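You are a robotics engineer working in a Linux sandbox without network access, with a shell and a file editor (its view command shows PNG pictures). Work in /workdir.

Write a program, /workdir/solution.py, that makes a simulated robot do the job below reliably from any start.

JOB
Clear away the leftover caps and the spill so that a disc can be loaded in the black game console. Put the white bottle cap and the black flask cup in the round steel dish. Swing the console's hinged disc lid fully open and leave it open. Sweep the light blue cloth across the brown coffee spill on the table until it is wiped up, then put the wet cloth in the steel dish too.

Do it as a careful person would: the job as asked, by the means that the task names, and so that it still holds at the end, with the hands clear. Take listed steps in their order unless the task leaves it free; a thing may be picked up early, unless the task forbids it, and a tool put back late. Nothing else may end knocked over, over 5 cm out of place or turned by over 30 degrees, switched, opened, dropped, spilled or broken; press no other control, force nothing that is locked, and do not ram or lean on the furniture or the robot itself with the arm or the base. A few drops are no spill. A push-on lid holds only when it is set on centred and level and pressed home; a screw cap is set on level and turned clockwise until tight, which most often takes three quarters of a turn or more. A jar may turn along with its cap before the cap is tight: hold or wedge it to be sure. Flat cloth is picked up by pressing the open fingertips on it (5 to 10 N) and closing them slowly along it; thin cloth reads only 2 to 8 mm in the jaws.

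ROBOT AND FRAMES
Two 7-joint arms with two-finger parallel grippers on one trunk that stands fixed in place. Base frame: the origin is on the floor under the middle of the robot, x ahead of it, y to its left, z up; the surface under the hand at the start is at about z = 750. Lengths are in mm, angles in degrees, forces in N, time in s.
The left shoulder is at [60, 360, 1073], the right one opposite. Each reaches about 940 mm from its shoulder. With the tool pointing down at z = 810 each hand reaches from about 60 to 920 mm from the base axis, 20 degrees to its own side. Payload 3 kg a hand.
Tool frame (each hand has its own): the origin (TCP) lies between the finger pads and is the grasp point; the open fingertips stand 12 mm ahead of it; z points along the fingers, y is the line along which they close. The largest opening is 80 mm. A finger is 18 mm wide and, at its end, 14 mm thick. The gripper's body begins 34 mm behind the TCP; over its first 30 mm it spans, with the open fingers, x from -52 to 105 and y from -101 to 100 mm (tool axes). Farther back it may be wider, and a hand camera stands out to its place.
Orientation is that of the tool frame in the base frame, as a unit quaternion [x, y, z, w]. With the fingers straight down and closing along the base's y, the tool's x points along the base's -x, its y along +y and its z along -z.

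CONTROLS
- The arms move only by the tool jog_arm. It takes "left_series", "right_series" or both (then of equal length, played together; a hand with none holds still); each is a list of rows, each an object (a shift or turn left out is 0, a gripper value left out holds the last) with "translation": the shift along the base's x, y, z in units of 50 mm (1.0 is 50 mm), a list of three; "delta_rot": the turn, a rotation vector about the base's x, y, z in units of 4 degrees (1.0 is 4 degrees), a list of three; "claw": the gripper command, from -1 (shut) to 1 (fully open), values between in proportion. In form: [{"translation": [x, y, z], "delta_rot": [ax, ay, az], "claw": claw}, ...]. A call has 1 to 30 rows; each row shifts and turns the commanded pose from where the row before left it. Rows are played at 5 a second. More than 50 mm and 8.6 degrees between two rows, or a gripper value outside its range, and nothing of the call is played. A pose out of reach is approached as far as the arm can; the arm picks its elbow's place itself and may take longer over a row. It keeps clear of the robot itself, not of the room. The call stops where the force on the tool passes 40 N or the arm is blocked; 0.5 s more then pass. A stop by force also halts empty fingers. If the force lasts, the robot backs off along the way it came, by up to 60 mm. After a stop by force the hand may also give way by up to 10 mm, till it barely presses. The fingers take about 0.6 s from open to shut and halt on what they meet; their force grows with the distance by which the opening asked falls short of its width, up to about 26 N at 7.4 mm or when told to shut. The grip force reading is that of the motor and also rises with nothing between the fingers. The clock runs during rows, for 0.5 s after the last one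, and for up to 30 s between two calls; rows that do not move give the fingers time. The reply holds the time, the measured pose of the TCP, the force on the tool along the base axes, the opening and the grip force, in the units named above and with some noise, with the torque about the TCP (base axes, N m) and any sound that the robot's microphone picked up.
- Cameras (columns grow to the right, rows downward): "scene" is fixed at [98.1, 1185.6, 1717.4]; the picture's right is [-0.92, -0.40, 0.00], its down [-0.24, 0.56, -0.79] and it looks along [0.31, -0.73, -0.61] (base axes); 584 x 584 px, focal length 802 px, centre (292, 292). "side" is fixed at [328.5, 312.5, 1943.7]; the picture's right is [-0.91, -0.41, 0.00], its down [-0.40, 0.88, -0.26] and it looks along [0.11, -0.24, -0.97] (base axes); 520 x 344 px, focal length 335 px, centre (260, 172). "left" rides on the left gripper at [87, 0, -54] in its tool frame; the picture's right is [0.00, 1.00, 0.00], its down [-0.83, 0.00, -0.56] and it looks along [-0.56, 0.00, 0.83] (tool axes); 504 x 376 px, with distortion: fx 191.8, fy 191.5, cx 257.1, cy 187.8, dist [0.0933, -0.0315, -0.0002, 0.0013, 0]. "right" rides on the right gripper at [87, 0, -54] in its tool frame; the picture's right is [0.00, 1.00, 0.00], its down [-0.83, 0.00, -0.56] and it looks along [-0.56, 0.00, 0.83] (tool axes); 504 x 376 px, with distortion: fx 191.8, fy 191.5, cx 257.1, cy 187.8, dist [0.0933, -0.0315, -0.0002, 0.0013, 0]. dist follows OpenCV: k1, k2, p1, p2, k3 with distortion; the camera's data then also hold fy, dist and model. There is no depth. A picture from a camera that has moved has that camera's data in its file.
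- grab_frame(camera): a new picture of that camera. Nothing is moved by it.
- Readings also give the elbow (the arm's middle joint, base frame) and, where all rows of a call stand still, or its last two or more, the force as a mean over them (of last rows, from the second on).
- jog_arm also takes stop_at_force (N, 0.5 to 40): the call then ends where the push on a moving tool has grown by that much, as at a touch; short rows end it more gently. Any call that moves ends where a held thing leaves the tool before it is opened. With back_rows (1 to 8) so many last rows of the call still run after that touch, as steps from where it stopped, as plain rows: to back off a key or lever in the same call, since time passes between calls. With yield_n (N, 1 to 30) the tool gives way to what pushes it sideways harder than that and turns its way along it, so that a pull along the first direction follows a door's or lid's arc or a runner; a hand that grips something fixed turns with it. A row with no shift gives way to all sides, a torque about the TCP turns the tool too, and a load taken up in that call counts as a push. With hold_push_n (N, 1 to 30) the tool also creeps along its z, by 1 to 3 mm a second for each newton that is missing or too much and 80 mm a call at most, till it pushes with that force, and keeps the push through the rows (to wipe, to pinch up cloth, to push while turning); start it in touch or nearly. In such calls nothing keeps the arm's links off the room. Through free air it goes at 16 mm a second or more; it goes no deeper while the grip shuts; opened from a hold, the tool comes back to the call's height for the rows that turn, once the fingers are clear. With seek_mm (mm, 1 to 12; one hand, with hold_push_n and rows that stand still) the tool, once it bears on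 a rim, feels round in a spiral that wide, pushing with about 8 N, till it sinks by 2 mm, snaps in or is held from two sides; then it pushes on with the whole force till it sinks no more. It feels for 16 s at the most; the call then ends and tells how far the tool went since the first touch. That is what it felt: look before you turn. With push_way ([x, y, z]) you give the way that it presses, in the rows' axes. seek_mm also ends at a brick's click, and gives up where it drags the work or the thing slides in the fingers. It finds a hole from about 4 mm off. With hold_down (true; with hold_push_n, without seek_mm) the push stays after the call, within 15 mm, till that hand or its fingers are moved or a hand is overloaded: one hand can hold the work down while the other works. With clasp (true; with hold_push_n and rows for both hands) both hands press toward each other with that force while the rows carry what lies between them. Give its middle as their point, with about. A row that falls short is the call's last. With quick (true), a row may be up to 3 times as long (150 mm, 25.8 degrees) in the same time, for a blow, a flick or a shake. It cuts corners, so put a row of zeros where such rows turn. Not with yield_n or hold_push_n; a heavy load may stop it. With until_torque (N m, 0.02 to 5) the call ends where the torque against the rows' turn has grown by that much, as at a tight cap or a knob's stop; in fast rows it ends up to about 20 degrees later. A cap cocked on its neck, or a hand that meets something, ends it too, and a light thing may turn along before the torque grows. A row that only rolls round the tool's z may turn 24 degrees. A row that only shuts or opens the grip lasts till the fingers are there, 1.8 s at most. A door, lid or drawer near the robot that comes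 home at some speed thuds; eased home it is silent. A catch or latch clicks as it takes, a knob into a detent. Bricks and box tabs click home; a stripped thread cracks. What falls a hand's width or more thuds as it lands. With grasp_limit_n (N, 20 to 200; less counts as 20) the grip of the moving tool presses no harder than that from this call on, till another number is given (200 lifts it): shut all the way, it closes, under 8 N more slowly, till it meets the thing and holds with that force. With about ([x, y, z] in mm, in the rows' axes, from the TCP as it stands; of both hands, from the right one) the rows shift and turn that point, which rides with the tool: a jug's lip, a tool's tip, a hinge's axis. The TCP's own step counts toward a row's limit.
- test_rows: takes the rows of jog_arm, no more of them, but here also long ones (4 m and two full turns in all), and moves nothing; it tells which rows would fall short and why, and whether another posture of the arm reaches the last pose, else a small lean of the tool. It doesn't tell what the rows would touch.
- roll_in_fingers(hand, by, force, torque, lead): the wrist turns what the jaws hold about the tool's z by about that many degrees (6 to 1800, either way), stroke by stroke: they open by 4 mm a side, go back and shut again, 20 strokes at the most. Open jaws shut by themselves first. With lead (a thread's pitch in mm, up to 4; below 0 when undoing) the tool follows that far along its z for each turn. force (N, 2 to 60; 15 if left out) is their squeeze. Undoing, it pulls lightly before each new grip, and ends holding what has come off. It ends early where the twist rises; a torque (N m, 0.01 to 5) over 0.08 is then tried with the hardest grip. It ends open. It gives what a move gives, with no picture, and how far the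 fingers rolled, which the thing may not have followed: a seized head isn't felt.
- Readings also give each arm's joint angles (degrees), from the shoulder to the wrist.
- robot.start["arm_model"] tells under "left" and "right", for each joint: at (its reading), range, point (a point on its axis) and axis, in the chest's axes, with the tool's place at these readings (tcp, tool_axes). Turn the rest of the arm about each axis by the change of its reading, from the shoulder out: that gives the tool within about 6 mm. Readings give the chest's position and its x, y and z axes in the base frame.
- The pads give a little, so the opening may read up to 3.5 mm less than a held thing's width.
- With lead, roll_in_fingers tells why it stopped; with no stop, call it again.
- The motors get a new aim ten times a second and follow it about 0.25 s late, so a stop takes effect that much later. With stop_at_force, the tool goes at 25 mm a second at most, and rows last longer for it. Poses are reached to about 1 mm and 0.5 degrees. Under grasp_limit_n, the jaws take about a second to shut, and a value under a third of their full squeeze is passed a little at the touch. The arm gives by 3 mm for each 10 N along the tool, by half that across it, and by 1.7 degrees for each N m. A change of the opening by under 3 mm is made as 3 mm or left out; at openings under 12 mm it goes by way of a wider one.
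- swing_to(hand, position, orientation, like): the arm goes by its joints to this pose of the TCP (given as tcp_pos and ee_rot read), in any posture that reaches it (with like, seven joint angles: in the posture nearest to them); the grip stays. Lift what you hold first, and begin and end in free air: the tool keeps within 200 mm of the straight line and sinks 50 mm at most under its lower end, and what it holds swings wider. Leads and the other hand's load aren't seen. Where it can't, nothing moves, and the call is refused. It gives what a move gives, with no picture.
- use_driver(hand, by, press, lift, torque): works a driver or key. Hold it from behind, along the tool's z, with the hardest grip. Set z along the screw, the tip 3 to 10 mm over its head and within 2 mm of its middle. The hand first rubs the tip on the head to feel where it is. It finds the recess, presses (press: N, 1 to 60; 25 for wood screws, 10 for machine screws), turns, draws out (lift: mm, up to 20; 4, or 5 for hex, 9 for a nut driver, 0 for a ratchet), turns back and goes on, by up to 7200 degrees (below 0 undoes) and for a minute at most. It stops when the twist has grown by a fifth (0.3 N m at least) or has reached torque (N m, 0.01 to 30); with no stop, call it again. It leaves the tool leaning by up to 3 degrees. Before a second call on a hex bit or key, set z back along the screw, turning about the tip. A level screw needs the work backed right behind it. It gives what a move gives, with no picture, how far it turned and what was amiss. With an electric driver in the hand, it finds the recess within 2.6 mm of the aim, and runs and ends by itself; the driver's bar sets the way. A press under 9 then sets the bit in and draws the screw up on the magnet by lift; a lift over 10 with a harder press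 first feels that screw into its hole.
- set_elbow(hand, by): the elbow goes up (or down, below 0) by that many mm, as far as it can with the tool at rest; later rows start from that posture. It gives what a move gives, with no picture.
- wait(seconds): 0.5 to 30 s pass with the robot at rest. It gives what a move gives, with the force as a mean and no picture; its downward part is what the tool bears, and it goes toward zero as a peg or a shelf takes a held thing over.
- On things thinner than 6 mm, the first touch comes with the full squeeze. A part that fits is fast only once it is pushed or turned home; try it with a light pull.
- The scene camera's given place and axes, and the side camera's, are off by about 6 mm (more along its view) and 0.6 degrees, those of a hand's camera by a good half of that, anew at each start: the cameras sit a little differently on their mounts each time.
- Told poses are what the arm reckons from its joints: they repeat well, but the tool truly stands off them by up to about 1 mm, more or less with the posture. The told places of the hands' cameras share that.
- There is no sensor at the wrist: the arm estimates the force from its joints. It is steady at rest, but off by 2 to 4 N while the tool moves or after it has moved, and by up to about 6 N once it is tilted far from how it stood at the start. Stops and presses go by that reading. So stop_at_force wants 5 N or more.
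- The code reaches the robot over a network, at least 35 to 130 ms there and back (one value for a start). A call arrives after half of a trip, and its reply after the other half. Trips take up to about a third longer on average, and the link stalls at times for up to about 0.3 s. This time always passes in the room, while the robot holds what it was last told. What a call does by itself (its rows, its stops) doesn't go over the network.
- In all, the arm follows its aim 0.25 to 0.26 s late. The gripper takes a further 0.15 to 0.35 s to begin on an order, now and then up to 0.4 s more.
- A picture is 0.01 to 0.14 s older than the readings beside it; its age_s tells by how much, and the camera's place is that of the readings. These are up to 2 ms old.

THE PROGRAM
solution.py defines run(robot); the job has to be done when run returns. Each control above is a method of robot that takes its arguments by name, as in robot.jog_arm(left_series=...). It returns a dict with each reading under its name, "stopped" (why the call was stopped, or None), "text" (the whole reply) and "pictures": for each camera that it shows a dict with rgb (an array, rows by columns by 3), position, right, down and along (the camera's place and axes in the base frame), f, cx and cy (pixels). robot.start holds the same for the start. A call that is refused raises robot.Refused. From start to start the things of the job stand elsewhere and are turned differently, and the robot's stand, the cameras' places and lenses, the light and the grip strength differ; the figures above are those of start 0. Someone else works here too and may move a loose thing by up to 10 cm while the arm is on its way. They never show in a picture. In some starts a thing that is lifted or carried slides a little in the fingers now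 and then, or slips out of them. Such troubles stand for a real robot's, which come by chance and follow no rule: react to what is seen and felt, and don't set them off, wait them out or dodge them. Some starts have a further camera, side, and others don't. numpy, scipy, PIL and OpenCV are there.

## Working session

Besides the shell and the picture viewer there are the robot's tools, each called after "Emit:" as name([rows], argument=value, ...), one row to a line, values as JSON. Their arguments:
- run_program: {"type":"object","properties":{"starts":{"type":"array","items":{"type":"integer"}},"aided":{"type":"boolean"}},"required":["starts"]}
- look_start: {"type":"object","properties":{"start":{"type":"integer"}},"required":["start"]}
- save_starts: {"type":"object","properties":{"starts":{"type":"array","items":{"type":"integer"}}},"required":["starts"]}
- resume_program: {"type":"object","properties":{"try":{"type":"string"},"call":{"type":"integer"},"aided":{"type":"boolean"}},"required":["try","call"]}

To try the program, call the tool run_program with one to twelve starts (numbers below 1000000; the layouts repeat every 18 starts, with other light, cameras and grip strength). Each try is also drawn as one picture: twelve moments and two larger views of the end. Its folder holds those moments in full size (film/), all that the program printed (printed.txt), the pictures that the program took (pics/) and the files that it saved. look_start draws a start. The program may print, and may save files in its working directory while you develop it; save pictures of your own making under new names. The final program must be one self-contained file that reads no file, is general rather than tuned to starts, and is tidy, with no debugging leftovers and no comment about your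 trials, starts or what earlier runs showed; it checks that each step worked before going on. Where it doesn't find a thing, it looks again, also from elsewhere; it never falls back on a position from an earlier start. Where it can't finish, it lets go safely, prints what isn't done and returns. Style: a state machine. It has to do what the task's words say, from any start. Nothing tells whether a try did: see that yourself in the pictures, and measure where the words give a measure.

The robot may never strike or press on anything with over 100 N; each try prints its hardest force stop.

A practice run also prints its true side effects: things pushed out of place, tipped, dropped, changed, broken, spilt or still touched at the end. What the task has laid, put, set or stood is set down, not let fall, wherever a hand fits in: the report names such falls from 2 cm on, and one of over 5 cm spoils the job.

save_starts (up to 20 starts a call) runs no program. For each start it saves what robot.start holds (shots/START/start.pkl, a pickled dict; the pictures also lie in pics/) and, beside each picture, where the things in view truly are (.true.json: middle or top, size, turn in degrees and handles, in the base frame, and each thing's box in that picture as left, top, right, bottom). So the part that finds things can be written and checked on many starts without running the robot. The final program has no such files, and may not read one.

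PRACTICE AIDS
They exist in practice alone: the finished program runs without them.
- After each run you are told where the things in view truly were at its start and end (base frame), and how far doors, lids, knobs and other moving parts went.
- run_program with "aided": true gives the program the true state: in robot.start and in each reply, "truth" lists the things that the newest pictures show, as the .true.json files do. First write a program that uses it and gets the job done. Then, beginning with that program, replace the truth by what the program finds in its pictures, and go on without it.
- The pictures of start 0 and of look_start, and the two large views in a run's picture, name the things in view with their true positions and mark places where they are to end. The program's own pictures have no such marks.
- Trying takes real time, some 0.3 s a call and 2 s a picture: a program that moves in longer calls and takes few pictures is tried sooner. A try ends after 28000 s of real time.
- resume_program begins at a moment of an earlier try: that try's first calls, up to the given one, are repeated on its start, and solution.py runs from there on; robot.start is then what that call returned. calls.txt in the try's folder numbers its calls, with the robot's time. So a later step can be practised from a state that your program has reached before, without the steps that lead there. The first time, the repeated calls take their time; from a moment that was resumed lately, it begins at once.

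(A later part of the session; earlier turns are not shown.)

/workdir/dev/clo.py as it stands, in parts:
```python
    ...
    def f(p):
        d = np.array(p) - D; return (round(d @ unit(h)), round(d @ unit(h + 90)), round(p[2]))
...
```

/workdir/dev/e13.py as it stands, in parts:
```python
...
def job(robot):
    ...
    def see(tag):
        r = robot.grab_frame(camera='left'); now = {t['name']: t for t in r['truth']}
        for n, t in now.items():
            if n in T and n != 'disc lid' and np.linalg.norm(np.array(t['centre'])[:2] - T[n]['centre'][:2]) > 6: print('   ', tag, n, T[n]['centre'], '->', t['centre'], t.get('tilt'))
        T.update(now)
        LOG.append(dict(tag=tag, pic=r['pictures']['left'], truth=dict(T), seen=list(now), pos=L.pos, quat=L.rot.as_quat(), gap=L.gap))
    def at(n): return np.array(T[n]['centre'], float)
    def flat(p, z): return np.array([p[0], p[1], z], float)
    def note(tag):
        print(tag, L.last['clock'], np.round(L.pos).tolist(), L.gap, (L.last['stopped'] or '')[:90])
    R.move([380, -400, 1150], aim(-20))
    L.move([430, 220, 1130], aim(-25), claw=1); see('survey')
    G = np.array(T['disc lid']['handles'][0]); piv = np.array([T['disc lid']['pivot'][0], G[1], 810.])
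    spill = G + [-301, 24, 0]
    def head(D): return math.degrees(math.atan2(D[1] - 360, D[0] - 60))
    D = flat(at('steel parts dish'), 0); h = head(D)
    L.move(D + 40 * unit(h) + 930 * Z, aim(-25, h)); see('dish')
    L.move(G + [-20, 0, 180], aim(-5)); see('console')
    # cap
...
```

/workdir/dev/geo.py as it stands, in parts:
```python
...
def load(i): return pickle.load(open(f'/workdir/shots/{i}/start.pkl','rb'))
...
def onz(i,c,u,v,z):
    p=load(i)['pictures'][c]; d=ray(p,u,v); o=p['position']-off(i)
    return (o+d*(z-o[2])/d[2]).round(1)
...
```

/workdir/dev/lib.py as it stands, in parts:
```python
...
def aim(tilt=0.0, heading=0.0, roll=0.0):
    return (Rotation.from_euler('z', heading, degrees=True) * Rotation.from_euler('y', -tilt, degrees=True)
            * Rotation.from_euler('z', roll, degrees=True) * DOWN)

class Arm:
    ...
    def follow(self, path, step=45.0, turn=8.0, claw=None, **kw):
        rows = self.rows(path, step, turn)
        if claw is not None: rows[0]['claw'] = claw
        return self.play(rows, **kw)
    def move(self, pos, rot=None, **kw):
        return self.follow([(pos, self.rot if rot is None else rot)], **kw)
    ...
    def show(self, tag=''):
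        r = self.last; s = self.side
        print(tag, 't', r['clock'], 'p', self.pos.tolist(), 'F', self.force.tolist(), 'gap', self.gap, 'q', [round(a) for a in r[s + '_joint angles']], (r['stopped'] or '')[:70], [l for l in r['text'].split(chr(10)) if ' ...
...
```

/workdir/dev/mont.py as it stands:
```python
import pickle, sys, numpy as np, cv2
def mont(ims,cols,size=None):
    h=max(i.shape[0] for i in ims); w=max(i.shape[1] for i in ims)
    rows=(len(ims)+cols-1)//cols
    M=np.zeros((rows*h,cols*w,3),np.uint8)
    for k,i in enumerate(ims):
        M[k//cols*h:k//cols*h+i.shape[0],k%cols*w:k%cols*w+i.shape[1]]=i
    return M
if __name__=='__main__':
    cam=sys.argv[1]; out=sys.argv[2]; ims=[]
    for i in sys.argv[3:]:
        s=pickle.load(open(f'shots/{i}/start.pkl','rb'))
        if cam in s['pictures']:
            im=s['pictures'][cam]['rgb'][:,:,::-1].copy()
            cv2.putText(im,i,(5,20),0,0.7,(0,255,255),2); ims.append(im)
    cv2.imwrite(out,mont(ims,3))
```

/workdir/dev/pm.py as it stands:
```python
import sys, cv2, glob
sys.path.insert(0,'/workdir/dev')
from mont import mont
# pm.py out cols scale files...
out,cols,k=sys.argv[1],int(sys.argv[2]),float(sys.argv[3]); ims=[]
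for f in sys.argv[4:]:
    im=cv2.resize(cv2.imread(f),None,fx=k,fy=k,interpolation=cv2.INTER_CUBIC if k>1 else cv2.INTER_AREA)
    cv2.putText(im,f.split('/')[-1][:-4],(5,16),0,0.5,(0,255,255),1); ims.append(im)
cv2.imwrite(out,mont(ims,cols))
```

View /workdir/view/a.png

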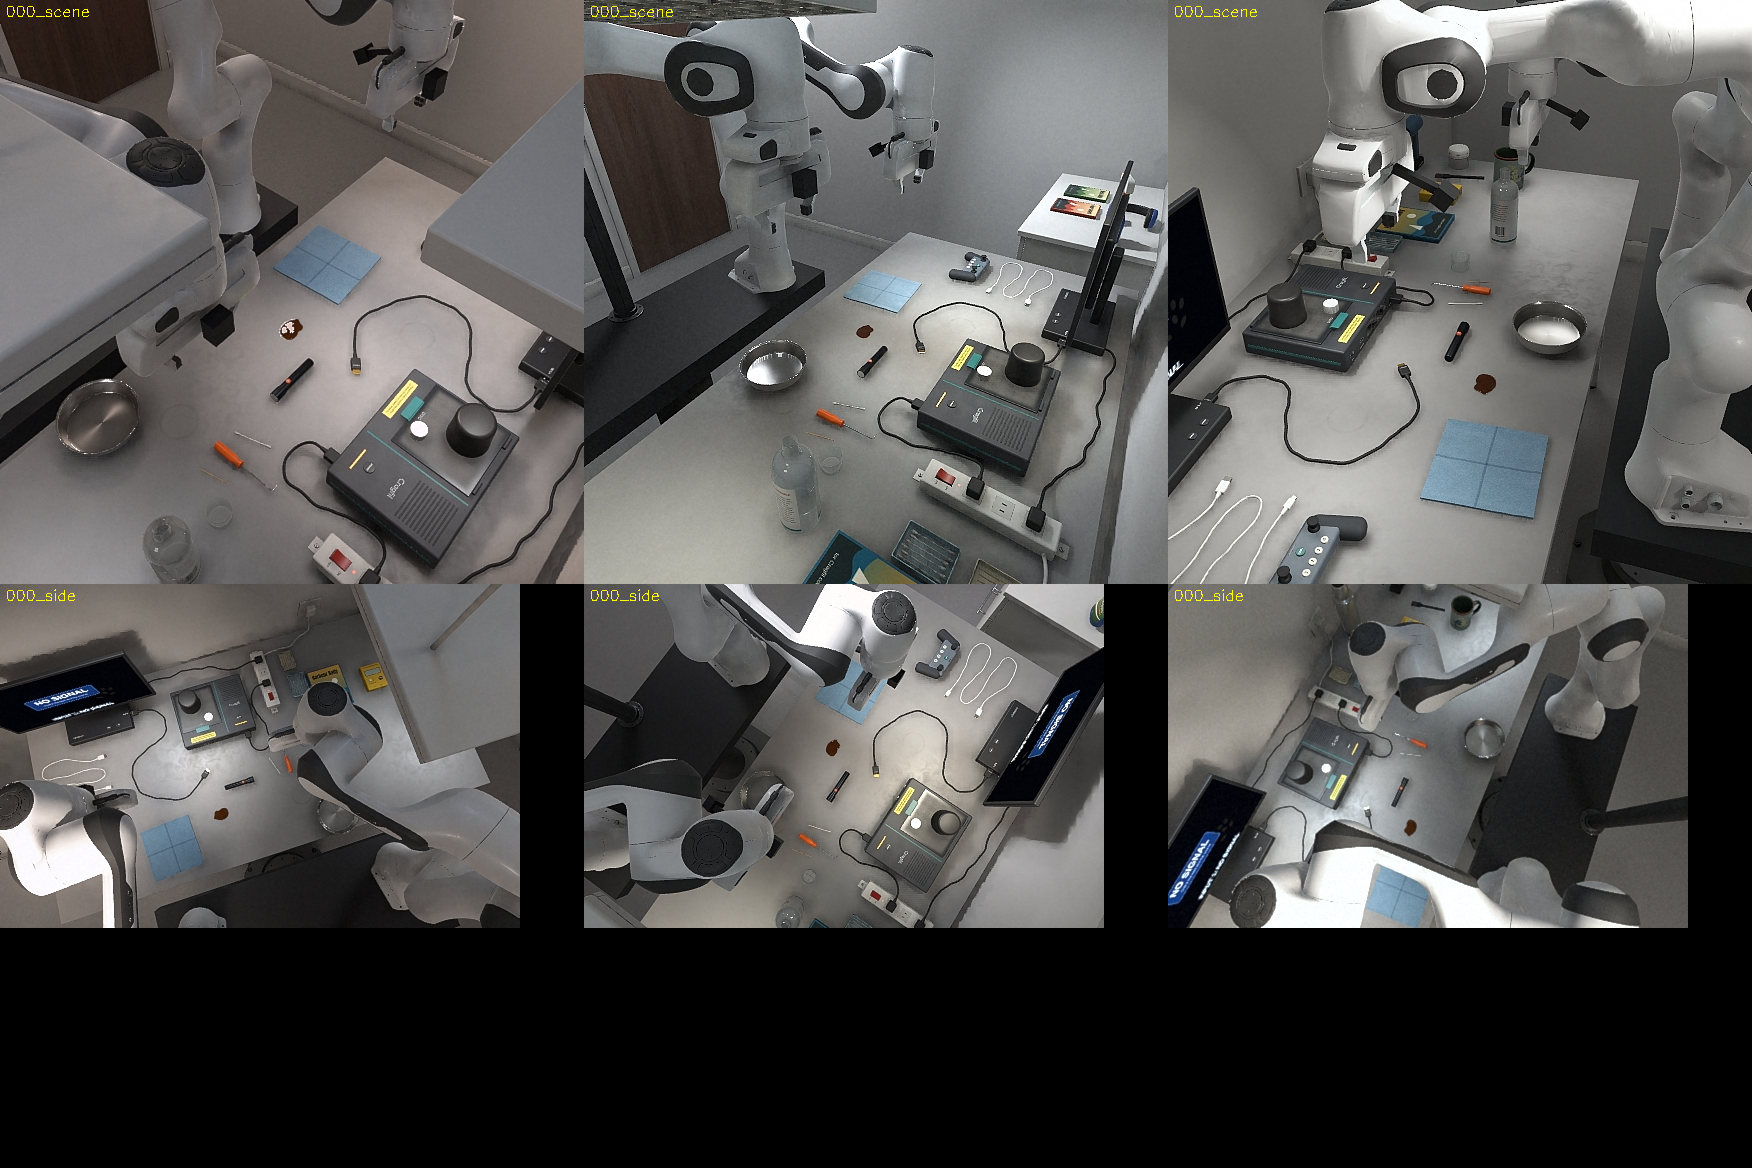

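```bash
cd /workdir; python3 - <<'EOF'
import sys; sys.path.insert(0,'dev')
from geo import *
for z in (1480,1520,1560):
    print(z,'side4 corner',onz(4,'side',425,178,z),'edge',onz(4,'side',355,0,z),onz(4,'side',520,143,z),'| scene4',onz(4,'scene',218,255,z),onz(4,'scene',0,95,z),onz(4,'scene',0,375,z),'| other',onz(4,'scene',425,243,z),onz(4,'scene',584,90,z),onz(4,'scene',584,320,z))
import pickle
for s in (21,22,23,24):
    l=pickle.load(open(f'runs/015_start{s}/log.pkl','rb')); print(s,l[0]['pos'],[e['tag'] for e in l] if s==21 else '')
EOF
python3 dev/pm.py view/a.png 4 0.8 shots/{1,2,5,7,8,9,10,11,12,13,14,15}/pics/000_side.png
```

```text
1480 side4 corner [ 353.9  -93.9 1480. ] edge [ 662.1 -101.4 1480. ] [ 360.8 -249.8 1480. ] | scene4 [ 682.5 -117.9 1480. ] [ 414.  -107.7 1480. ] [ 655.1 -258.4 1480. ] | other [ 777.8  -22.3 1480. ] [ 783.5  218.  1480. ] [ 882.5  -15.  1480. ]
1520 side4 corner [ 352.9  -72.3 1520. ] edge [ 634.9  -79.1 1520. ] [ 359.1 -214.9 1520. ] | scene4 [ 711.6 -141.4 1520. ] [ 481.9 -132.7 1520. ] [ 688.2 -261.6 1520. ] | other [ 793.2  -59.7 1520. ] [ 798.   145.9 1520. ] [ 882.8  -53.4 1520. ]
1560 side4 corner [ 351.8  -50.7 1560. ] edge [ 607.8  -56.8 1560. ] [ 357.5 -180.1 1560. ] | scene4 [ 740.8 -164.9 1560. ] [ 549.9 -157.7 1560. ] [ 721.3 -264.8 1560. ] | other [ 808.6  -97.  1560. ] [ 812.6   73.8 1560. ] [ 883.   -91.8 1560. ]
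21 [ 526.8  454.7 1210.4] ['start', 'survey', 'dish', 'console', 'cap', 'dish cap held', 'dish cap', 'cup far', 'cup mid', 'cup near', 'dish cup held', 'dish cup', 'tab', 'tab near', 'lid 65', 'lid open', 'spill', 'cloth', 'cloth laid', 'wiped', 'cloth held', 'dish cloth held', 'dish all', 'end']
22 [ 452.3  259.1 1204.9] 
23 [ 426.1  328.9 1201.9] 
24 [ 413.6  395.2 1114.8] 
```

View /workdir/view/a.png

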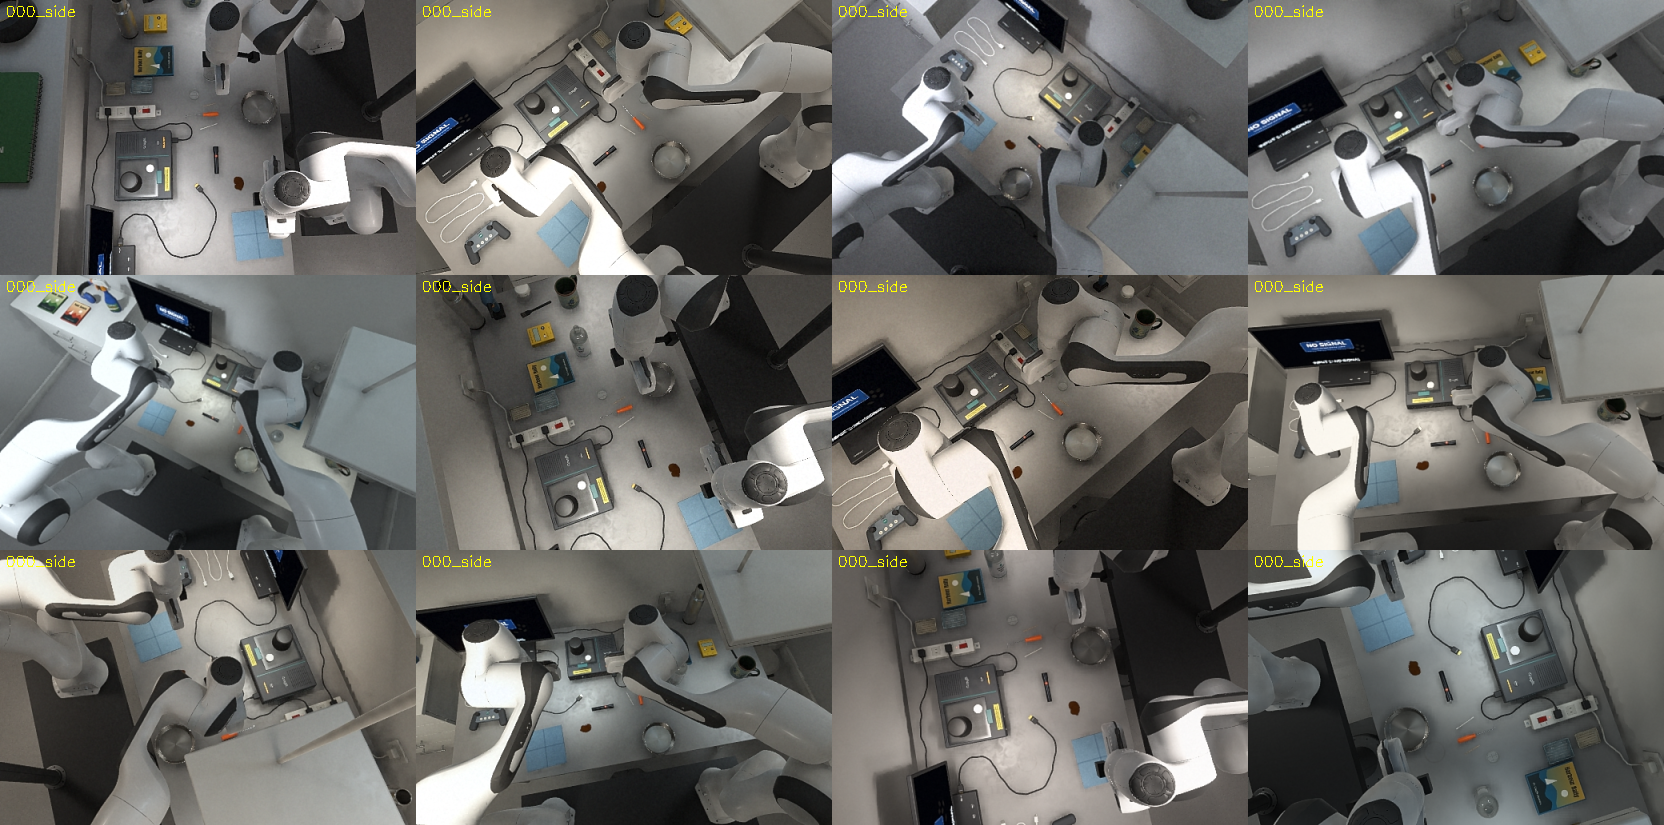

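```bash
cd /workdir; python3 - <<'EOF'
s=open('dev/e13.py').read()
s=s.replace("R.move([380, -400, 1150], aim(-20))","R.follow([(flat(R.pos, 1050), R.rot), ([330, -560, 1040], aim(0, -35))]); R.show('park')")
s=s.replace("def note(tag):\n","def note(tag):\n        odd = [k for k in L.last if 'reach' in k or 'leant' in k or 'heard' in k or 'sound' in k]\n        if odd or (L.last['stopped'] and 'as much as' not in L.last['stopped']): print(tag, [(k, L.last[k]) for k in odd], L.last['stopped'])\n        if tag not in ('cap shut', 'cap set', 'cup shut', 'cup set', 'cloth set', 'cloth up'): return\n")
s=s.replace("(L.last['stopped'] or '')[:90])","(L.last['stopped'] or '')[:12])")
s=s.replace("if n in T and n != 'disc lid' and","if n in T and n != 'disc lid' and n != 'cotton bud' and 'held' not in tag and tag not in ('dish cap', 'dish cup', 'dish all', 'cloth laid') and")
open('dev/e13.py','w').write(s)
EOF
cat dev/lib.py dev/clo.py dev/e13.py > solution.py
```

```text
(no output)
```

Emit:
run_program(starts=[40,42,33,34,25,26], aided=true)

```text
start 40: the program ran to its end; ended at 173 s after 96 calls; force stops 0; side effects: none; picture: runs/017_start40/film.png
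truly, at the start (base frame, mm): bottle cap middle [750.0, 120.0, 819.0], turned -90.0 degrees; steel parts dish middle [290.0, -217.0, 771.0], turned 156.0 degrees; flask cup middle [820.0, 170.0, 844.0], turned -90.0 degrees; disc lid middle [796.0, 153.0, 809.0], turned to -0.0 degrees (shut 0.0, open 100.0); microfibre cloth middle [350.0, 378.0, 753.0], its own corners [[254.0, 461.0, 754.0], [266.0, 283.0, 753.0], [445.0, 295.0, 755.0], [434.0, 474.0, 753.0]], 100% lying open; hook pick middle [545.0, -105.0, 758.0], turned 1.0 degrees; torch button middle [495.0, 70.0, 770.0], slid to -0.0 (shut 0.0, open 2.0); cotton bud middle [520.0, -58.0, 752.0], turned 17.0 degrees; pocket torch middle [495.0, 85.0, 760.0], turned -90.0 degrees; wooden toothpick middle [515.0, -152.0, 751.0], turned 13.0 degrees; right thumb stick middle [557.0, 591.0, 791.0], turned to 0.0 degrees (shut 0.0, open 20.0); right stick dome middle [557.0, 591.0, 778.0], turned to -0.0 degrees (shut 0.0, open 20.0); number four button middle [532.0, 606.0, 779.0], slid to -0.0 (shut 0.0, open 2.0); alcohol bottle middle [582.0, -292.0, 846.0], turned -156.0 degrees; small glass dish middle [575.0, -195.0, 767.0], turned -90.0 degrees; number three button middle [532.0, 625.0, 779.0], slid to -0.0 (shut 0.0, open 2.0)
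truly, at the end (base frame, mm): bottle cap middle [337.0, -216.0, 773.0], turned -114.0 degrees; steel parts dish middle [290.0, -217.0, 771.0], turned 156.0 degrees; flask cup middle [281.0, -193.0, 797.0], turned -152.0 degrees; disc lid middle [890.0, 153.0, 890.0], turned to 100.0 degrees (shut 0.0, open 100.0); microfibre cloth middle [300.0, -249.0, 793.0], its own corners [[275.0, -235.0, 767.0], [296.0, -275.0, 766.0], [313.0, -295.0, 764.0], [373.0, -259.0, 794.0]], 26% lying open; flowered mug middle [559.0, -670.0, 802.0], turned -132.0 degrees; console video plug middle [565.0, 197.0, 755.0], turned -140.0 degrees; pocket torch middle [495.0, 85.0, 760.0], turned -90.0 degrees; alcohol bottle middle [582.0, -292.0, 846.0], turned -156.0 degrees
truly, parts that move: disc lid turns from 0 (shut) to 100 (open) degrees: -0 at the start, -0 to 100 on the way, 100 at the end; torch button slides from 0 (shut) to 2 (open) mm: -0 at the start, -0 to -0 on the way, -0 at the end; right thumb stick turns from 0 (shut) to 20 (open) degrees: 0 at the start, 0 to 0 on the way, 0 at the end; right stick dome turns from 0 (shut) to 20 (open) degrees: -0 at the start, -0 to -0 on the way, -0 at the end; number four button slides from 0 (shut) to 2 (open) mm: -0 at the start, -0 to -0 on the way, -0 at the end; number three button slides from 0 (shut) to 2 (open) mm: -0 at the start, -0 to -0 on the way, -0 at the end; link button slides from 0 (shut) to 2 (open) mm: -0 at the start, -0 to -0 on the way, -0 at the end; number two button slides from 0 (shut) to 2 (open) mm: -0 at the start, -0 to -0 on the way, -0 at the end
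park t 3.5 p [330.0, -560.5, 1040.0] F [2.3, 0.8, -0.8] gap 80.0 q [-6, -42, -30, 157, -22, 62, 16]  []
cap shut 17.8 [750.0, 119.0, 826.0] 28.6 
cap set 27.1 [333.0, -223.0, 782.0] 28.8 stopped in r
cup shut 42.0 [820.0, 170.0, 856.0] 73.5 
cup set 53.4 [281.0, -194.0, 810.0] 73.5 stopped in r
lid 100.0
   gap 11.1 [349.9 377.5 765.6]
   gap 6.7 [445.4 306.2 765.4]
cloth up 143.8 [446.0, 306.0, 1028.0] 6.5 
cloth set 164.8 [305.0, -253.0, 801.0] 6.5 
outside 3.4
end mid (33, -3, 793) top 834.0 corners r/z [(24, 767), (58, 766), (81, 764), (94, 794)] open 0.26 cup (-26, 1, 797) dish [290.0, -217.0]

start 42: the program ran to its end; ended at 158 s after 96 calls; force stops 0; side effects: none; picture: runs/017_start42/film.png
truly, at the start (base frame, mm): bottle cap middle [800.0, 220.0, 819.0], turned -90.0 degrees; steel parts dish middle [369.0, 34.0, 771.0], turned 51.0 degrees; flask cup middle [870.0, 270.0, 844.0], turned -90.0 degrees; disc lid middle [846.0, 253.0, 809.0], turned to -0.0 degrees (shut 0.0, open 100.0); microfibre cloth middle [400.0, 478.0, 753.0], its own corners [[304.0, 561.0, 754.0], [316.0, 383.0, 753.0], [495.0, 395.0, 755.0], [484.0, 574.0, 753.0]], 100% lying open; hook pick middle [595.0, -5.0, 758.0], turned 1.0 degrees; alcohol bottle middle [637.0, -196.0, 846.0], turned -110.0 degrees; wooden toothpick middle [565.0, -52.0, 751.0], turned 13.0 degrees; cotton bud middle [570.0, 42.0, 752.0], turned 17.0 degrees; small glass dish middle [625.0, -95.0, 767.0], turned -90.0 degrees; pocket torch middle [545.0, 185.0, 760.0], turned -90.0 degrees; console power plug middle [707.0, 102.0, 779.0], turned -90.0 degrees
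truly, at the end (base frame, mm): bottle cap middle [410.0, 57.0, 773.0], turned -77.0 degrees; steel parts dish middle [369.0, 34.0, 771.0], turned 51.0 degrees; flask cup middle [353.0, 54.0, 797.0], turned -127.0 degrees; disc lid middle [940.0, 253.0, 890.0], turned to 100.0 degrees (shut 0.0, open 100.0); microfibre cloth middle [405.0, 29.0, 795.0], its own corners [[393.0, 35.0, 767.0], [358.0, -28.0, 776.0], [415.0, -35.0, 797.0], [421.0, 2.0, 771.0]], 21% lying open; flowered mug middle [609.0, -570.0, 802.0], turned -131.0 degrees; pocket torch middle [545.0, 185.0, 760.0], turned -90.0 degrees; console video plug middle [615.0, 297.0, 755.0], turned -140.0 degrees; cotton bud middle [570.0, 42.0, 752.0], turned 17.0 degrees
truly, parts that move: disc lid turns from 0 (shut) to 100 (open) degrees: -0 at the start, -0 to 100 on the way, 100 at the end; console power button slides from 0 (shut) to 2 (open) mm: -0 at the start, -0 to -0 on the way, -0 at the end; torch button slides from 0 (shut) to 2 (open) mm: -0 at the start, -0 to -0 on the way, -0 at the end; power strip switch turns from -12 (shut) to 12 (open) degrees: 12 at the start, 12 to 12 on the way, 12 at the end; monitor power button slides from 0 (shut) to 2 (open) mm: -0 at the start, -0 to -0 on the way, -0 at the end; disc spindle turns from 0 (shut) to 360 (open) degrees: 0 at the start, 0 to 0 on the way, 0 at the end; right thumb stick turns from 0 (shut) to 20 (open) degrees: 0 at the start, 0 to 0 on the way, 0 at the end; right stick dome turns from 0 (shut) to 20 (open) degrees: 0 at the start, 0 to 0 on the way, 0 at the end
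park t 4.5 p [331.1, -560.1, 1040.1] F [-0.6, -0.1, -1.2] gap 79.9 q [-5, -42, -30, 157, -22, 63, 17]  []
cap shut 16.3 [800.0, 220.0, 826.0] 28.6 
cap set 24.5 [410.0, 44.0, 782.0] 28.6 stopped in r
cup shut 38.4 [870.0, 269.0, 856.0] 73.4 
cup set 48.4 [351.0, 52.0, 810.0] 73.4 stopped in r
lid 100.0
   gap 10.6 [400.9 478.1 765.7]
   gap 4.6 [491.7 406.9 765.4]
cloth up 132.6 [491.0, 407.0, 1028.0] 4.6 
cloth set 151.3 [397.0, 6.0, 801.0] 4.6 
outside 1.4
end mid (28, 23, 795) top 832.0 corners r/z [(24, 767), (63, 776), (83, 797), (61, 771)] open 0.21 cup (-26, 2, 797) dish [369.0, 34.0]

start 33: the program ran to its end; ended at 168 s after 96 calls; force stops 0; side effects: none; picture: runs/017_start33/film.png
truly, at the start (base frame, mm): bottle cap middle [800.0, 220.0, 819.0], turned -90.0 degrees; steel parts dish middle [377.0, 82.0, 771.0], turned -101.0 degrees; flask cup middle [870.0, 270.0, 844.0], turned -90.0 degrees; disc lid middle [846.0, 253.0, 809.0], turned to -0.0 degrees (shut 0.0, open 100.0); microfibre cloth middle [400.0, 478.0, 753.0], its own corners [[304.0, 561.0, 754.0], [316.0, 383.0, 753.0], [495.0, 395.0, 755.0], [484.0, 574.0, 753.0]], 100% lying open; alcohol bottle middle [555.0, -211.0, 846.0], turned 0.0 degrees; hook pick middle [595.0, -5.0, 758.0], turned 1.0 degrees; cotton bud middle [570.0, 42.0, 752.0], turned 17.0 degrees; wooden toothpick middle [565.0, -52.0, 751.0], turned 13.0 degrees; small glass dish middle [625.0, -95.0, 767.0], turned -90.0 degrees; pocket torch middle [545.0, 185.0, 760.0], turned -90.0 degrees; console power plug middle [707.0, 102.0, 779.0], turned -90.0 degrees
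truly, at the end (base frame, mm): bottle cap middle [409.0, 116.0, 773.0], turned -63.0 degrees; steel parts dish middle [377.0, 83.0, 771.0], turned -100.0 degrees; flask cup middle [360.0, 101.0, 797.0], turned -121.0 degrees; disc lid middle [940.0, 253.0, 890.0], turned to 100.0 degrees (shut 0.0, open 100.0); microfibre cloth middle [418.0, 89.0, 796.0], its own corners [[432.0, 114.0, 778.0], [401.0, 34.0, 770.0], [374.0, 20.0, 785.0], [430.0, 63.0, 767.0]], 25% lying open; flowered mug middle [609.0, -570.0, 802.0], turned -131.0 degrees; pocket torch middle [545.0, 185.0, 760.0], turned -90.0 degrees; console video plug middle [615.0, 297.0, 755.0], turned -140.0 degrees; cotton bud middle [570.0, 42.0, 752.0], turned 17.0 degrees
truly, parts that move: disc lid turns from 0 (shut) to 100 (open) degrees: -0 at the start, -0 to 100 on the way, 100 at the end; console power button slides from 0 (shut) to 2 (open) mm: -0 at the start, -0 to -0 on the way, -0 at the end; torch button slides from 0 (shut) to 2 (open) mm: -0 at the start, -0 to -0 on the way, -0 at the end; power strip switch turns from -12 (shut) to 12 (open) degrees: 12 at the start, 12 to 12 on the way, 12 at the end; monitor power button slides from 0 (shut) to 2 (open) mm: -0 at the start, -0 to -0 on the way, -0 at the end; disc spindle turns from 0 (shut) to 360 (open) degrees: -0 at the start, -0 to -0 on the way, -0 at the end; right thumb stick turns from 0 (shut) to 20 (open) degrees: 0 at the start, 0 to 0 on the way, 0 at the end; number four button slides from 0 (shut) to 2 (open) mm: -0 at the start, -0 to -0 on the way, -0 at the end
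park t 4.5 p [329.4, -559.9, 1039.6] F [0.8, -0.1, 0.5] gap 80.0 q [-4, -42, -31, 157, -23, 63, 18]  []
cap shut 18.7 [800.0, 219.0, 827.0] 28.6 
cap set 26.9 [419.0, 97.0, 783.0] 28.6 stopped in r
cup shut 41.2 [870.0, 271.0, 857.0] 73.5 
cup set 51.5 [358.0, 98.0, 810.0] 73.5 stopped in r
lid 100.0
   gap 8.6 [400.5 478.3 765.7]
   gap 8.0 [500.2 404.7 765.6]
cloth up 142.5 [499.0, 404.0, 1028.0] 8.0 
cloth set 160.8 [406.0, 58.0, 802.0] 7.8 
outside 4.6
end mid (27, 31, 796) top 835.0 corners r/z [(64, 778), (54, 770), (63, 785), (57, 767)] open 0.25 cup (-25, 2, 797) dish [377.0, 83.0]

start 34: the program ran to its end; ended at 179 s after 96 calls; force stops 0; side effects: none; picture: runs/017_start34/film.png
truly, at the start (base frame, mm): bottle cap middle [750.0, 170.0, 819.0], turned -90.0 degrees; steel parts dish middle [375.0, -205.0, 771.0], turned 0.0 degrees; flask cup middle [820.0, 220.0, 844.0], turned -90.0 degrees; disc lid middle [796.0, 203.0, 809.0], turned to -0.0 degrees (shut 0.0, open 100.0); microfibre cloth middle [350.0, 428.0, 753.0], its own corners [[254.0, 511.0, 754.0], [266.0, 333.0, 753.0], [445.0, 345.0, 755.0], [434.0, 524.0, 753.0]], 100% lying open; alcohol bottle middle [675.0, -145.0, 846.0], turned -63.0 degrees; console video plug middle [565.0, 247.0, 755.0], turned -140.0 degrees; hook pick middle [545.0, -55.0, 758.0], turned 1.0 degrees; cotton bud middle [520.0, -8.0, 752.0], turned 17.0 degrees; wooden toothpick middle [515.0, -102.0, 751.0], turned 13.0 degrees; torch button middle [495.0, 120.0, 770.0], slid to -0.0 (shut 0.0, open 2.0); video lead middle [662.0, 401.0, 754.0]; small glass dish middle [575.0, -145.0, 767.0], turned -90.0 degrees; console power plug middle [657.0, 52.0, 779.0], turned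 -90.0 degrees; pocket torch middle [495.0, 135.0, 760.0], turned -90.0 degrees; console power button middle [722.0, 66.0, 807.0], slid to -0.0 (shut 0.0, open 2.0)
truly, at the end (base frame, mm): bottle cap middle [421.0, -197.0, 774.0], turned -103.0 degrees; steel parts dish middle [375.0, -204.0, 771.0], turned 0.0 degrees; flask cup middle [361.0, -184.0, 797.0], turned -144.0 degrees; disc lid middle [890.0, 203.0, 890.0], turned to 100.0 degrees (shut 0.0, open 100.0); microfibre cloth middle [424.0, -226.0, 791.0], its own corners [[456.0, -178.0, 753.0], [367.0, -255.0, 772.0], [407.0, -268.0, 804.0], [389.0, -261.0, 784.0]], 24% lying open; flowered mug middle [559.0, -620.0, 802.0], turned -132.0 degrees; pocket torch middle [495.0, 135.0, 760.0], turned -90.0 degrees; console video plug middle [565.0, 247.0, 755.0], turned -140.0 degrees
truly, parts that move: disc lid turns from 0 (shut) to 100 (open) degrees: -0 at the start, -0 to 100 on the way, 100 at the end; torch button slides from 0 (shut) to 2 (open) mm: -0 at the start, -0 to -0 on the way, -0 at the end; console power button slides from 0 (shut) to 2 (open) mm: -0 at the start, -0 to -0 on the way, -0 at the end; right thumb stick turns from 0 (shut) to 20 (open) degrees: 0 at the start, 0 to 0 on the way, 0 at the end; blue case lid turns from 0 (shut) to 178 (open) degrees: -0 at the start, -0 to -0 on the way, -0 at the end; power strip switch turns from -12 (shut) to 12 (open) degrees: 12 at the start, 12 to 12 on the way, 12 at the end; monitor power button slides from 0 (shut) to 2 (open) mm: -0 at the start, -0 to -0 on the way, -0 at the end; test button slides from 0 (shut) to 2 (open) mm: -0 at the start, -0 to -0 on the way, -0 at the end
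park t 4.6 p [329.6, -559.5, 1039.4] F [-1.5, 0.9, 1.5] gap 80.2 q [-6, -42, -29, 157, -22, 62, 16]  []
cap shut 18.8 [749.0, 170.0, 826.0] 28.5 
cap set 28.0 [418.0, -206.0, 782.0] 28.5 stopped in r
cup shut 43.4 [820.0, 220.0, 856.0] 73.3 
cup set 54.5 [364.0, -182.0, 810.0] 73.3 stopped in r
lid 100.0
   gap 8.7 [350.4 427.7 765.5]
   gap 8.0 [446.2 357.4 765.1]
cloth up 149.4 [445.0, 357.0, 1027.0] 8.0 
cloth set 170.2 [392.0, -238.0, 800.0] 8.0 
outside 6.0
end mid (43, 32, 791) top 821.0 corners r/z [(85, 753), (52, 772), (71, 804), (59, 784)] open 0.24 cup (-24, -2, 797) dish [375.0, -204.0]

start 25: the program ran to its end; ended at 181 s after 96 calls; force stops 0; side effects: none; picture: runs/017_start25/film.png
truly, at the start (base frame, mm): bottle cap middle [750.0, 120.0, 819.0], turned -90.0 degrees; steel parts dish middle [323.0, -50.0, 771.0], turned -160.0 degrees; flask cup middle [820.0, 170.0, 844.0], turned -90.0 degrees; disc lid middle [796.0, 153.0, 809.0], turned to -0.0 degrees (shut 0.0, open 100.0); microfibre cloth middle [350.0, 378.0, 753.0], its own corners [[254.0, 461.0, 754.0], [266.0, 283.0, 753.0], [445.0, 295.0, 755.0], [434.0, 474.0, 753.0]], 100% lying open; alcohol bottle middle [497.0, -251.0, 846.0], turned -173.0 degrees; hook pick middle [545.0, -105.0, 758.0], turned 1.0 degrees; cotton bud middle [520.0, -58.0, 752.0], turned 17.0 degrees; torch button middle [495.0, 70.0, 770.0], slid to -0.0 (shut 0.0, open 2.0); wooden toothpick middle [515.0, -152.0, 751.0], turned 13.0 degrees; small glass dish middle [575.0, -195.0, 767.0], turned -90.0 degrees; console power plug middle [657.0, 2.0, 779.0], turned -90.0 degrees; pocket torch middle [495.0, 85.0, 760.0], turned -90.0 degrees; right thumb stick middle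 [557.0, 591.0, 791.0], turned to 0.0 degrees (shut 0.0, open 20.0); console power button middle [722.0, 16.0, 807.0], slid to -0.0 (shut 0.0, open 2.0); right stick dome middle [557.0, 591.0, 778.0], turned to -0.0 degrees (shut 0.0, open 20.0)
truly, at the end (base frame, mm): bottle cap middle [368.0, -38.0, 773.0], turned -96.0 degrees; steel parts dish middle [322.0, -49.0, 771.0], turned -161.0 degrees; flask cup middle [310.0, -27.0, 797.0], turned -138.0 degrees; disc lid middle [890.0, 153.0, 890.0], turned to 100.0 degrees (shut 0.0, open 100.0); microfibre cloth middle [344.0, -67.0, 797.0], its own corners [[313.0, -68.0, 766.0], [367.0, -88.0, 767.0], [360.0, -114.0, 795.0], [412.0, -47.0, 801.0]], 23% lying open; flowered mug middle [559.0, -670.0, 802.0], turned -131.0 degrees; console video plug middle [565.0, 197.0, 755.0], turned -140.0 degrees; pocket torch middle [495.0, 85.0, 760.0], turned -90.0 degrees; alcohol bottle middle [497.0, -251.0, 846.0], turned -173.0 degrees
truly, parts that move: disc lid turns from 0 (shut) to 100 (open) degrees: -0 at the start, -0 to 100 on the way, 100 at the end; torch button slides from 0 (shut) to 2 (open) mm: -0 at the start, -0 to -0 on the way, -0 at the end; right thumb stick turns from 0 (shut) to 20 (open) degrees: 0 at the start, 0 to 0 on the way, 0 at the end; console power button slides from 0 (shut) to 2 (open) mm: -0 at the start, -0 to -0 on the way, -0 at the end; right stick dome turns from 0 (shut) to 20 (open) degrees: -0 at the start, -0 to -0 on the way, -0 at the end; number four button slides from 0 (shut) to 2 (open) mm: -0 at the start, -0 to -0 on the way, -0 at the end; power strip switch turns from -12 (shut) to 12 (open) degrees: 12 at the start, 12 to 12 on the way, 12 at the end;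 monitor power button slides from 0 (shut) to 2 (open) mm: -0 at the start, -0 to -0 on the way, -0 at the end
park t 3.6 p [329.0, -559.5, 1040.1] F [-0.5, 0.8, -1.1] gap 80.1 q [-8, -41, -28, 157, -20, 62, 15]  []
cap shut 17.0 [750.0, 120.0, 827.0] 28.5 
cap set 25.1 [366.0, -48.0, 783.0] 28.5 stopped in r
cup shut 40.7 [821.0, 170.0, 857.0] 73.5 
cup set 50.6 [310.0, -29.0, 811.0] 73.5 stopped in r
lid 100.0
   gap 10.5 [350.6 377.8 765.7]
   gap 6.0 [449.  305.2 765.6]
cloth up 154.3 [448.0, 305.0, 1027.0] 5.7 
cloth set 173.1 [344.0, -82.0, 801.0] 6.0 
outside 2.4
end mid (27, 9, 797) top 842.0 corners r/z [(21, 766), (59, 767), (75, 795), (90, 801)] open 0.23 cup (-25, 2, 797) dish [322.0, -49.0]

start 26: the program ran to its end; ended at 182 s after 96 calls; force stops 0; side effects: none; picture: runs/017_start26/film.png
truly, at the start (base frame, mm): bottle cap middle [750.0, 170.0, 819.0], turned -90.0 degrees; steel parts dish middle [357.0, -162.0, 771.0], turned -171.0 degrees; flask cup middle [820.0, 220.0, 844.0], turned -90.0 degrees; disc lid middle [796.0, 203.0, 809.0], turned to -0.0 degrees (shut 0.0, open 100.0); microfibre cloth middle [350.0, 428.0, 753.0], its own corners [[254.0, 511.0, 754.0], [266.0, 333.0, 753.0], [445.0, 345.0, 755.0], [434.0, 524.0, 753.0]], 100% lying open; alcohol bottle middle [527.0, -238.0, 846.0], turned -38.0 degrees; hook pick middle [545.0, -55.0, 758.0], turned 1.0 degrees; cotton bud middle [520.0, -8.0, 752.0], turned 17.0 degrees; wooden toothpick middle [515.0, -102.0, 751.0], turned 13.0 degrees; small glass dish middle [575.0, -145.0, 767.0], turned -90.0 degrees; console power plug middle [657.0, 52.0, 779.0], turned -90.0 degrees; pocket torch middle [495.0, 135.0, 760.0], turned -90.0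 degrees; console power button middle [722.0, 66.0, 807.0], slid to -0.0 (shut 0.0, open 2.0); console power cord middle [692.0, -4.0, 763.0]
truly, at the end (base frame, mm): bottle cap middle [399.0, -148.0, 773.0], turned -91.0 degrees; steel parts dish middle [357.0, -161.0, 771.0], turned -172.0 degrees; flask cup middle [344.0, -140.0, 797.0], turned -147.0 degrees; disc lid middle [890.0, 203.0, 890.0], turned to 100.0 degrees (shut 0.0, open 100.0); microfibre cloth middle [393.0, -172.0, 791.0], its own corners [[422.0, -166.0, 784.0], [339.0, -215.0, 767.0], [401.0, -228.0, 797.0], [390.0, -213.0, 774.0]], 26% lying open; flowered mug middle [559.0, -620.0, 802.0], turned -132.0 degrees; pocket torch middle [495.0, 135.0, 760.0], turned -90.0 degrees; console video plug middle [565.0, 247.0, 755.0], turned -140.0 degrees; alcohol bottle middle [527.0, -238.0, 846.0], turned -38.0 degrees; cotton bud middle [520.0, -8.0, 752.0], turned 17.0 degrees
truly, parts that move: disc lid turns from 0 (shut) to 100 (open) degrees: -0 at the start, -0 to 100 on the way, 100 at the end; console power button slides from 0 (shut) to 2 (open) mm: -0 at the start, -0 to -0 on the way, -0 at the end; blue case lid turns from 0 (shut) to 178 (open) degrees: -0 at the start, -0 to -0 on the way, -0 at the end; torch button slides from 0 (shut) to 2 (open) mm: -0 at the start, -0 to -0 on the way, -0 at the end; power strip switch turns from -12 (shut) to 12 (open) degrees: 12 at the start, 12 to 12 on the way, 12 at the end; monitor power button slides from 0 (shut) to 2 (open) mm: -0 at the start, -0 to -0 on the way, -0 at the end; tester switch slides from 0 (shut) to 12 (open) mm: 0 at the start, 0 to 0 on the way, 0 at the end; disc spindle turns from 0 (shut) to 360 (open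) degrees: -0 at the start, -0 to -0 on the way, -0 at the end
park t 4.4 p [330.7, -558.8, 1040.4] F [-0.3, 1.0, -0.7] gap 80.1 q [-7, -41, -28, 157, -21, 62, 16]  []
cap shut 18.4 [750.0, 169.0, 827.0] 28.7 
cap set 27.2 [400.0, -163.0, 782.0] 28.7 stopped in r
cup shut 42.3 [820.0, 221.0, 856.0] 73.5 
cup set 53.2 [345.0, -139.0, 809.0] 73.5 stopped in r
lid 100.0
   gap 8.0 [349.9 427.7 765.8]
   gap 6.6 [448.1 354.1 765.5]
cloth up 152.4 [448.0, 355.0, 1027.0] 6.6 
cloth set 174.0 [377.0, -194.0, 801.0] 6.3 
outside 4.1
end mid (27, 26, 791) top 827.0 corners r/z [(65, 784), (57, 767), (80, 797), (62, 774)] open 0.26 cup (-25, -1, 797) dish [357.0, -161.0]
```

```bash
cd /workdir; cat > dev/data.py <<'EOF'
import pickle, glob, sys, numpy as np, cv2
sys.path.insert(0,'/workdir/dev')
from mont import mont
def logs(pat='01[57]*'):
    return {f.split('/')[-2]: pickle.load(open(f,'rb')) for f in sorted(glob.glob(f'/workdir/runs/{pat}/log.pkl'))}
def tagged(tag,pat='01[57]*'):
    return [(k,e) for k,l in logs(pat).items() for e in l if e['tag']==tag]
def sheet(items,cols,k=1,out='/workdir/view/a.png'):
    ims=[]
    for name,im in items:
        im=cv2.resize(np.ascontiguousarray(im[:,:,::-1]),None,fx=k,fy=k,interpolation=cv2.INTER_CUBIC if k>1 else cv2.INTER_AREA)
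        cv2.putText(im,name,(4,14),0,0.45,(0,255,255),1); ims.append(im)
    cv2.imwrite(out,mont(ims,cols))
if __name__=='__main__':
    sheet([(k[4:]+' '+t,e['pic']['rgb']) for t in sys.argv[3:] for k,e in tagged(t)],int(sys.argv[1]),float(sys.argv[2]))
EOF
python3 - <<'EOF'
import sys; sys.path.insert(0,'/workdir/dev')
from data import *
l=logs()['017_start40']
sheet([(e['tag'],e['pic']['rgb']) for e in l],5,0.7)
EOF
```

```text
(no output)
```

View /workdir/view/a.png

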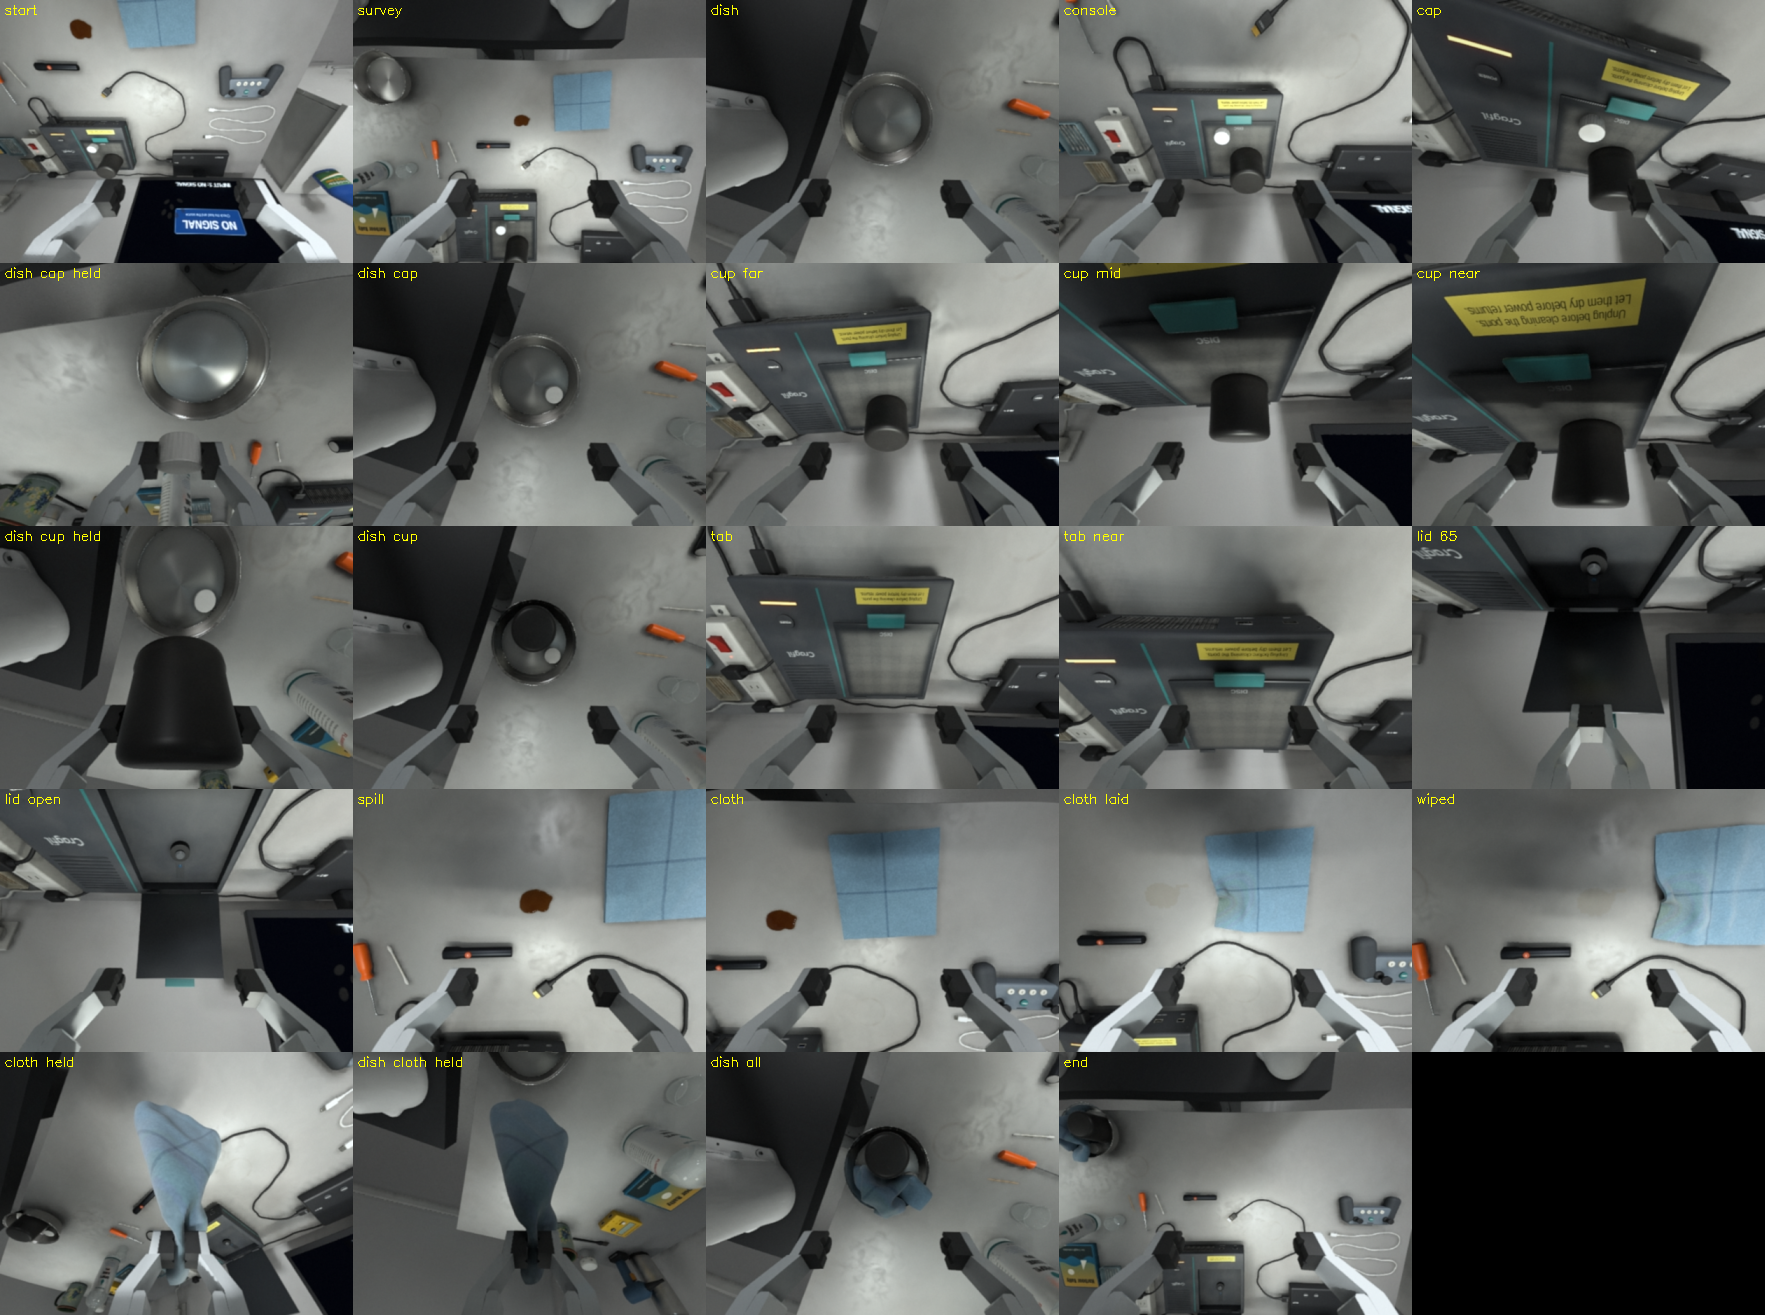

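```bash
cd /workdir; python3 - <<'EOF'
import sys; sys.path.insert(0,'/workdir/dev')
from data import *
sheet([(k[9:]+' '+t,e['pic']['rgb']) for t in ('survey','dish','cup mid') for k,e in tagged(t)],5,0.7)
EOF
```

```text
(no output)
```

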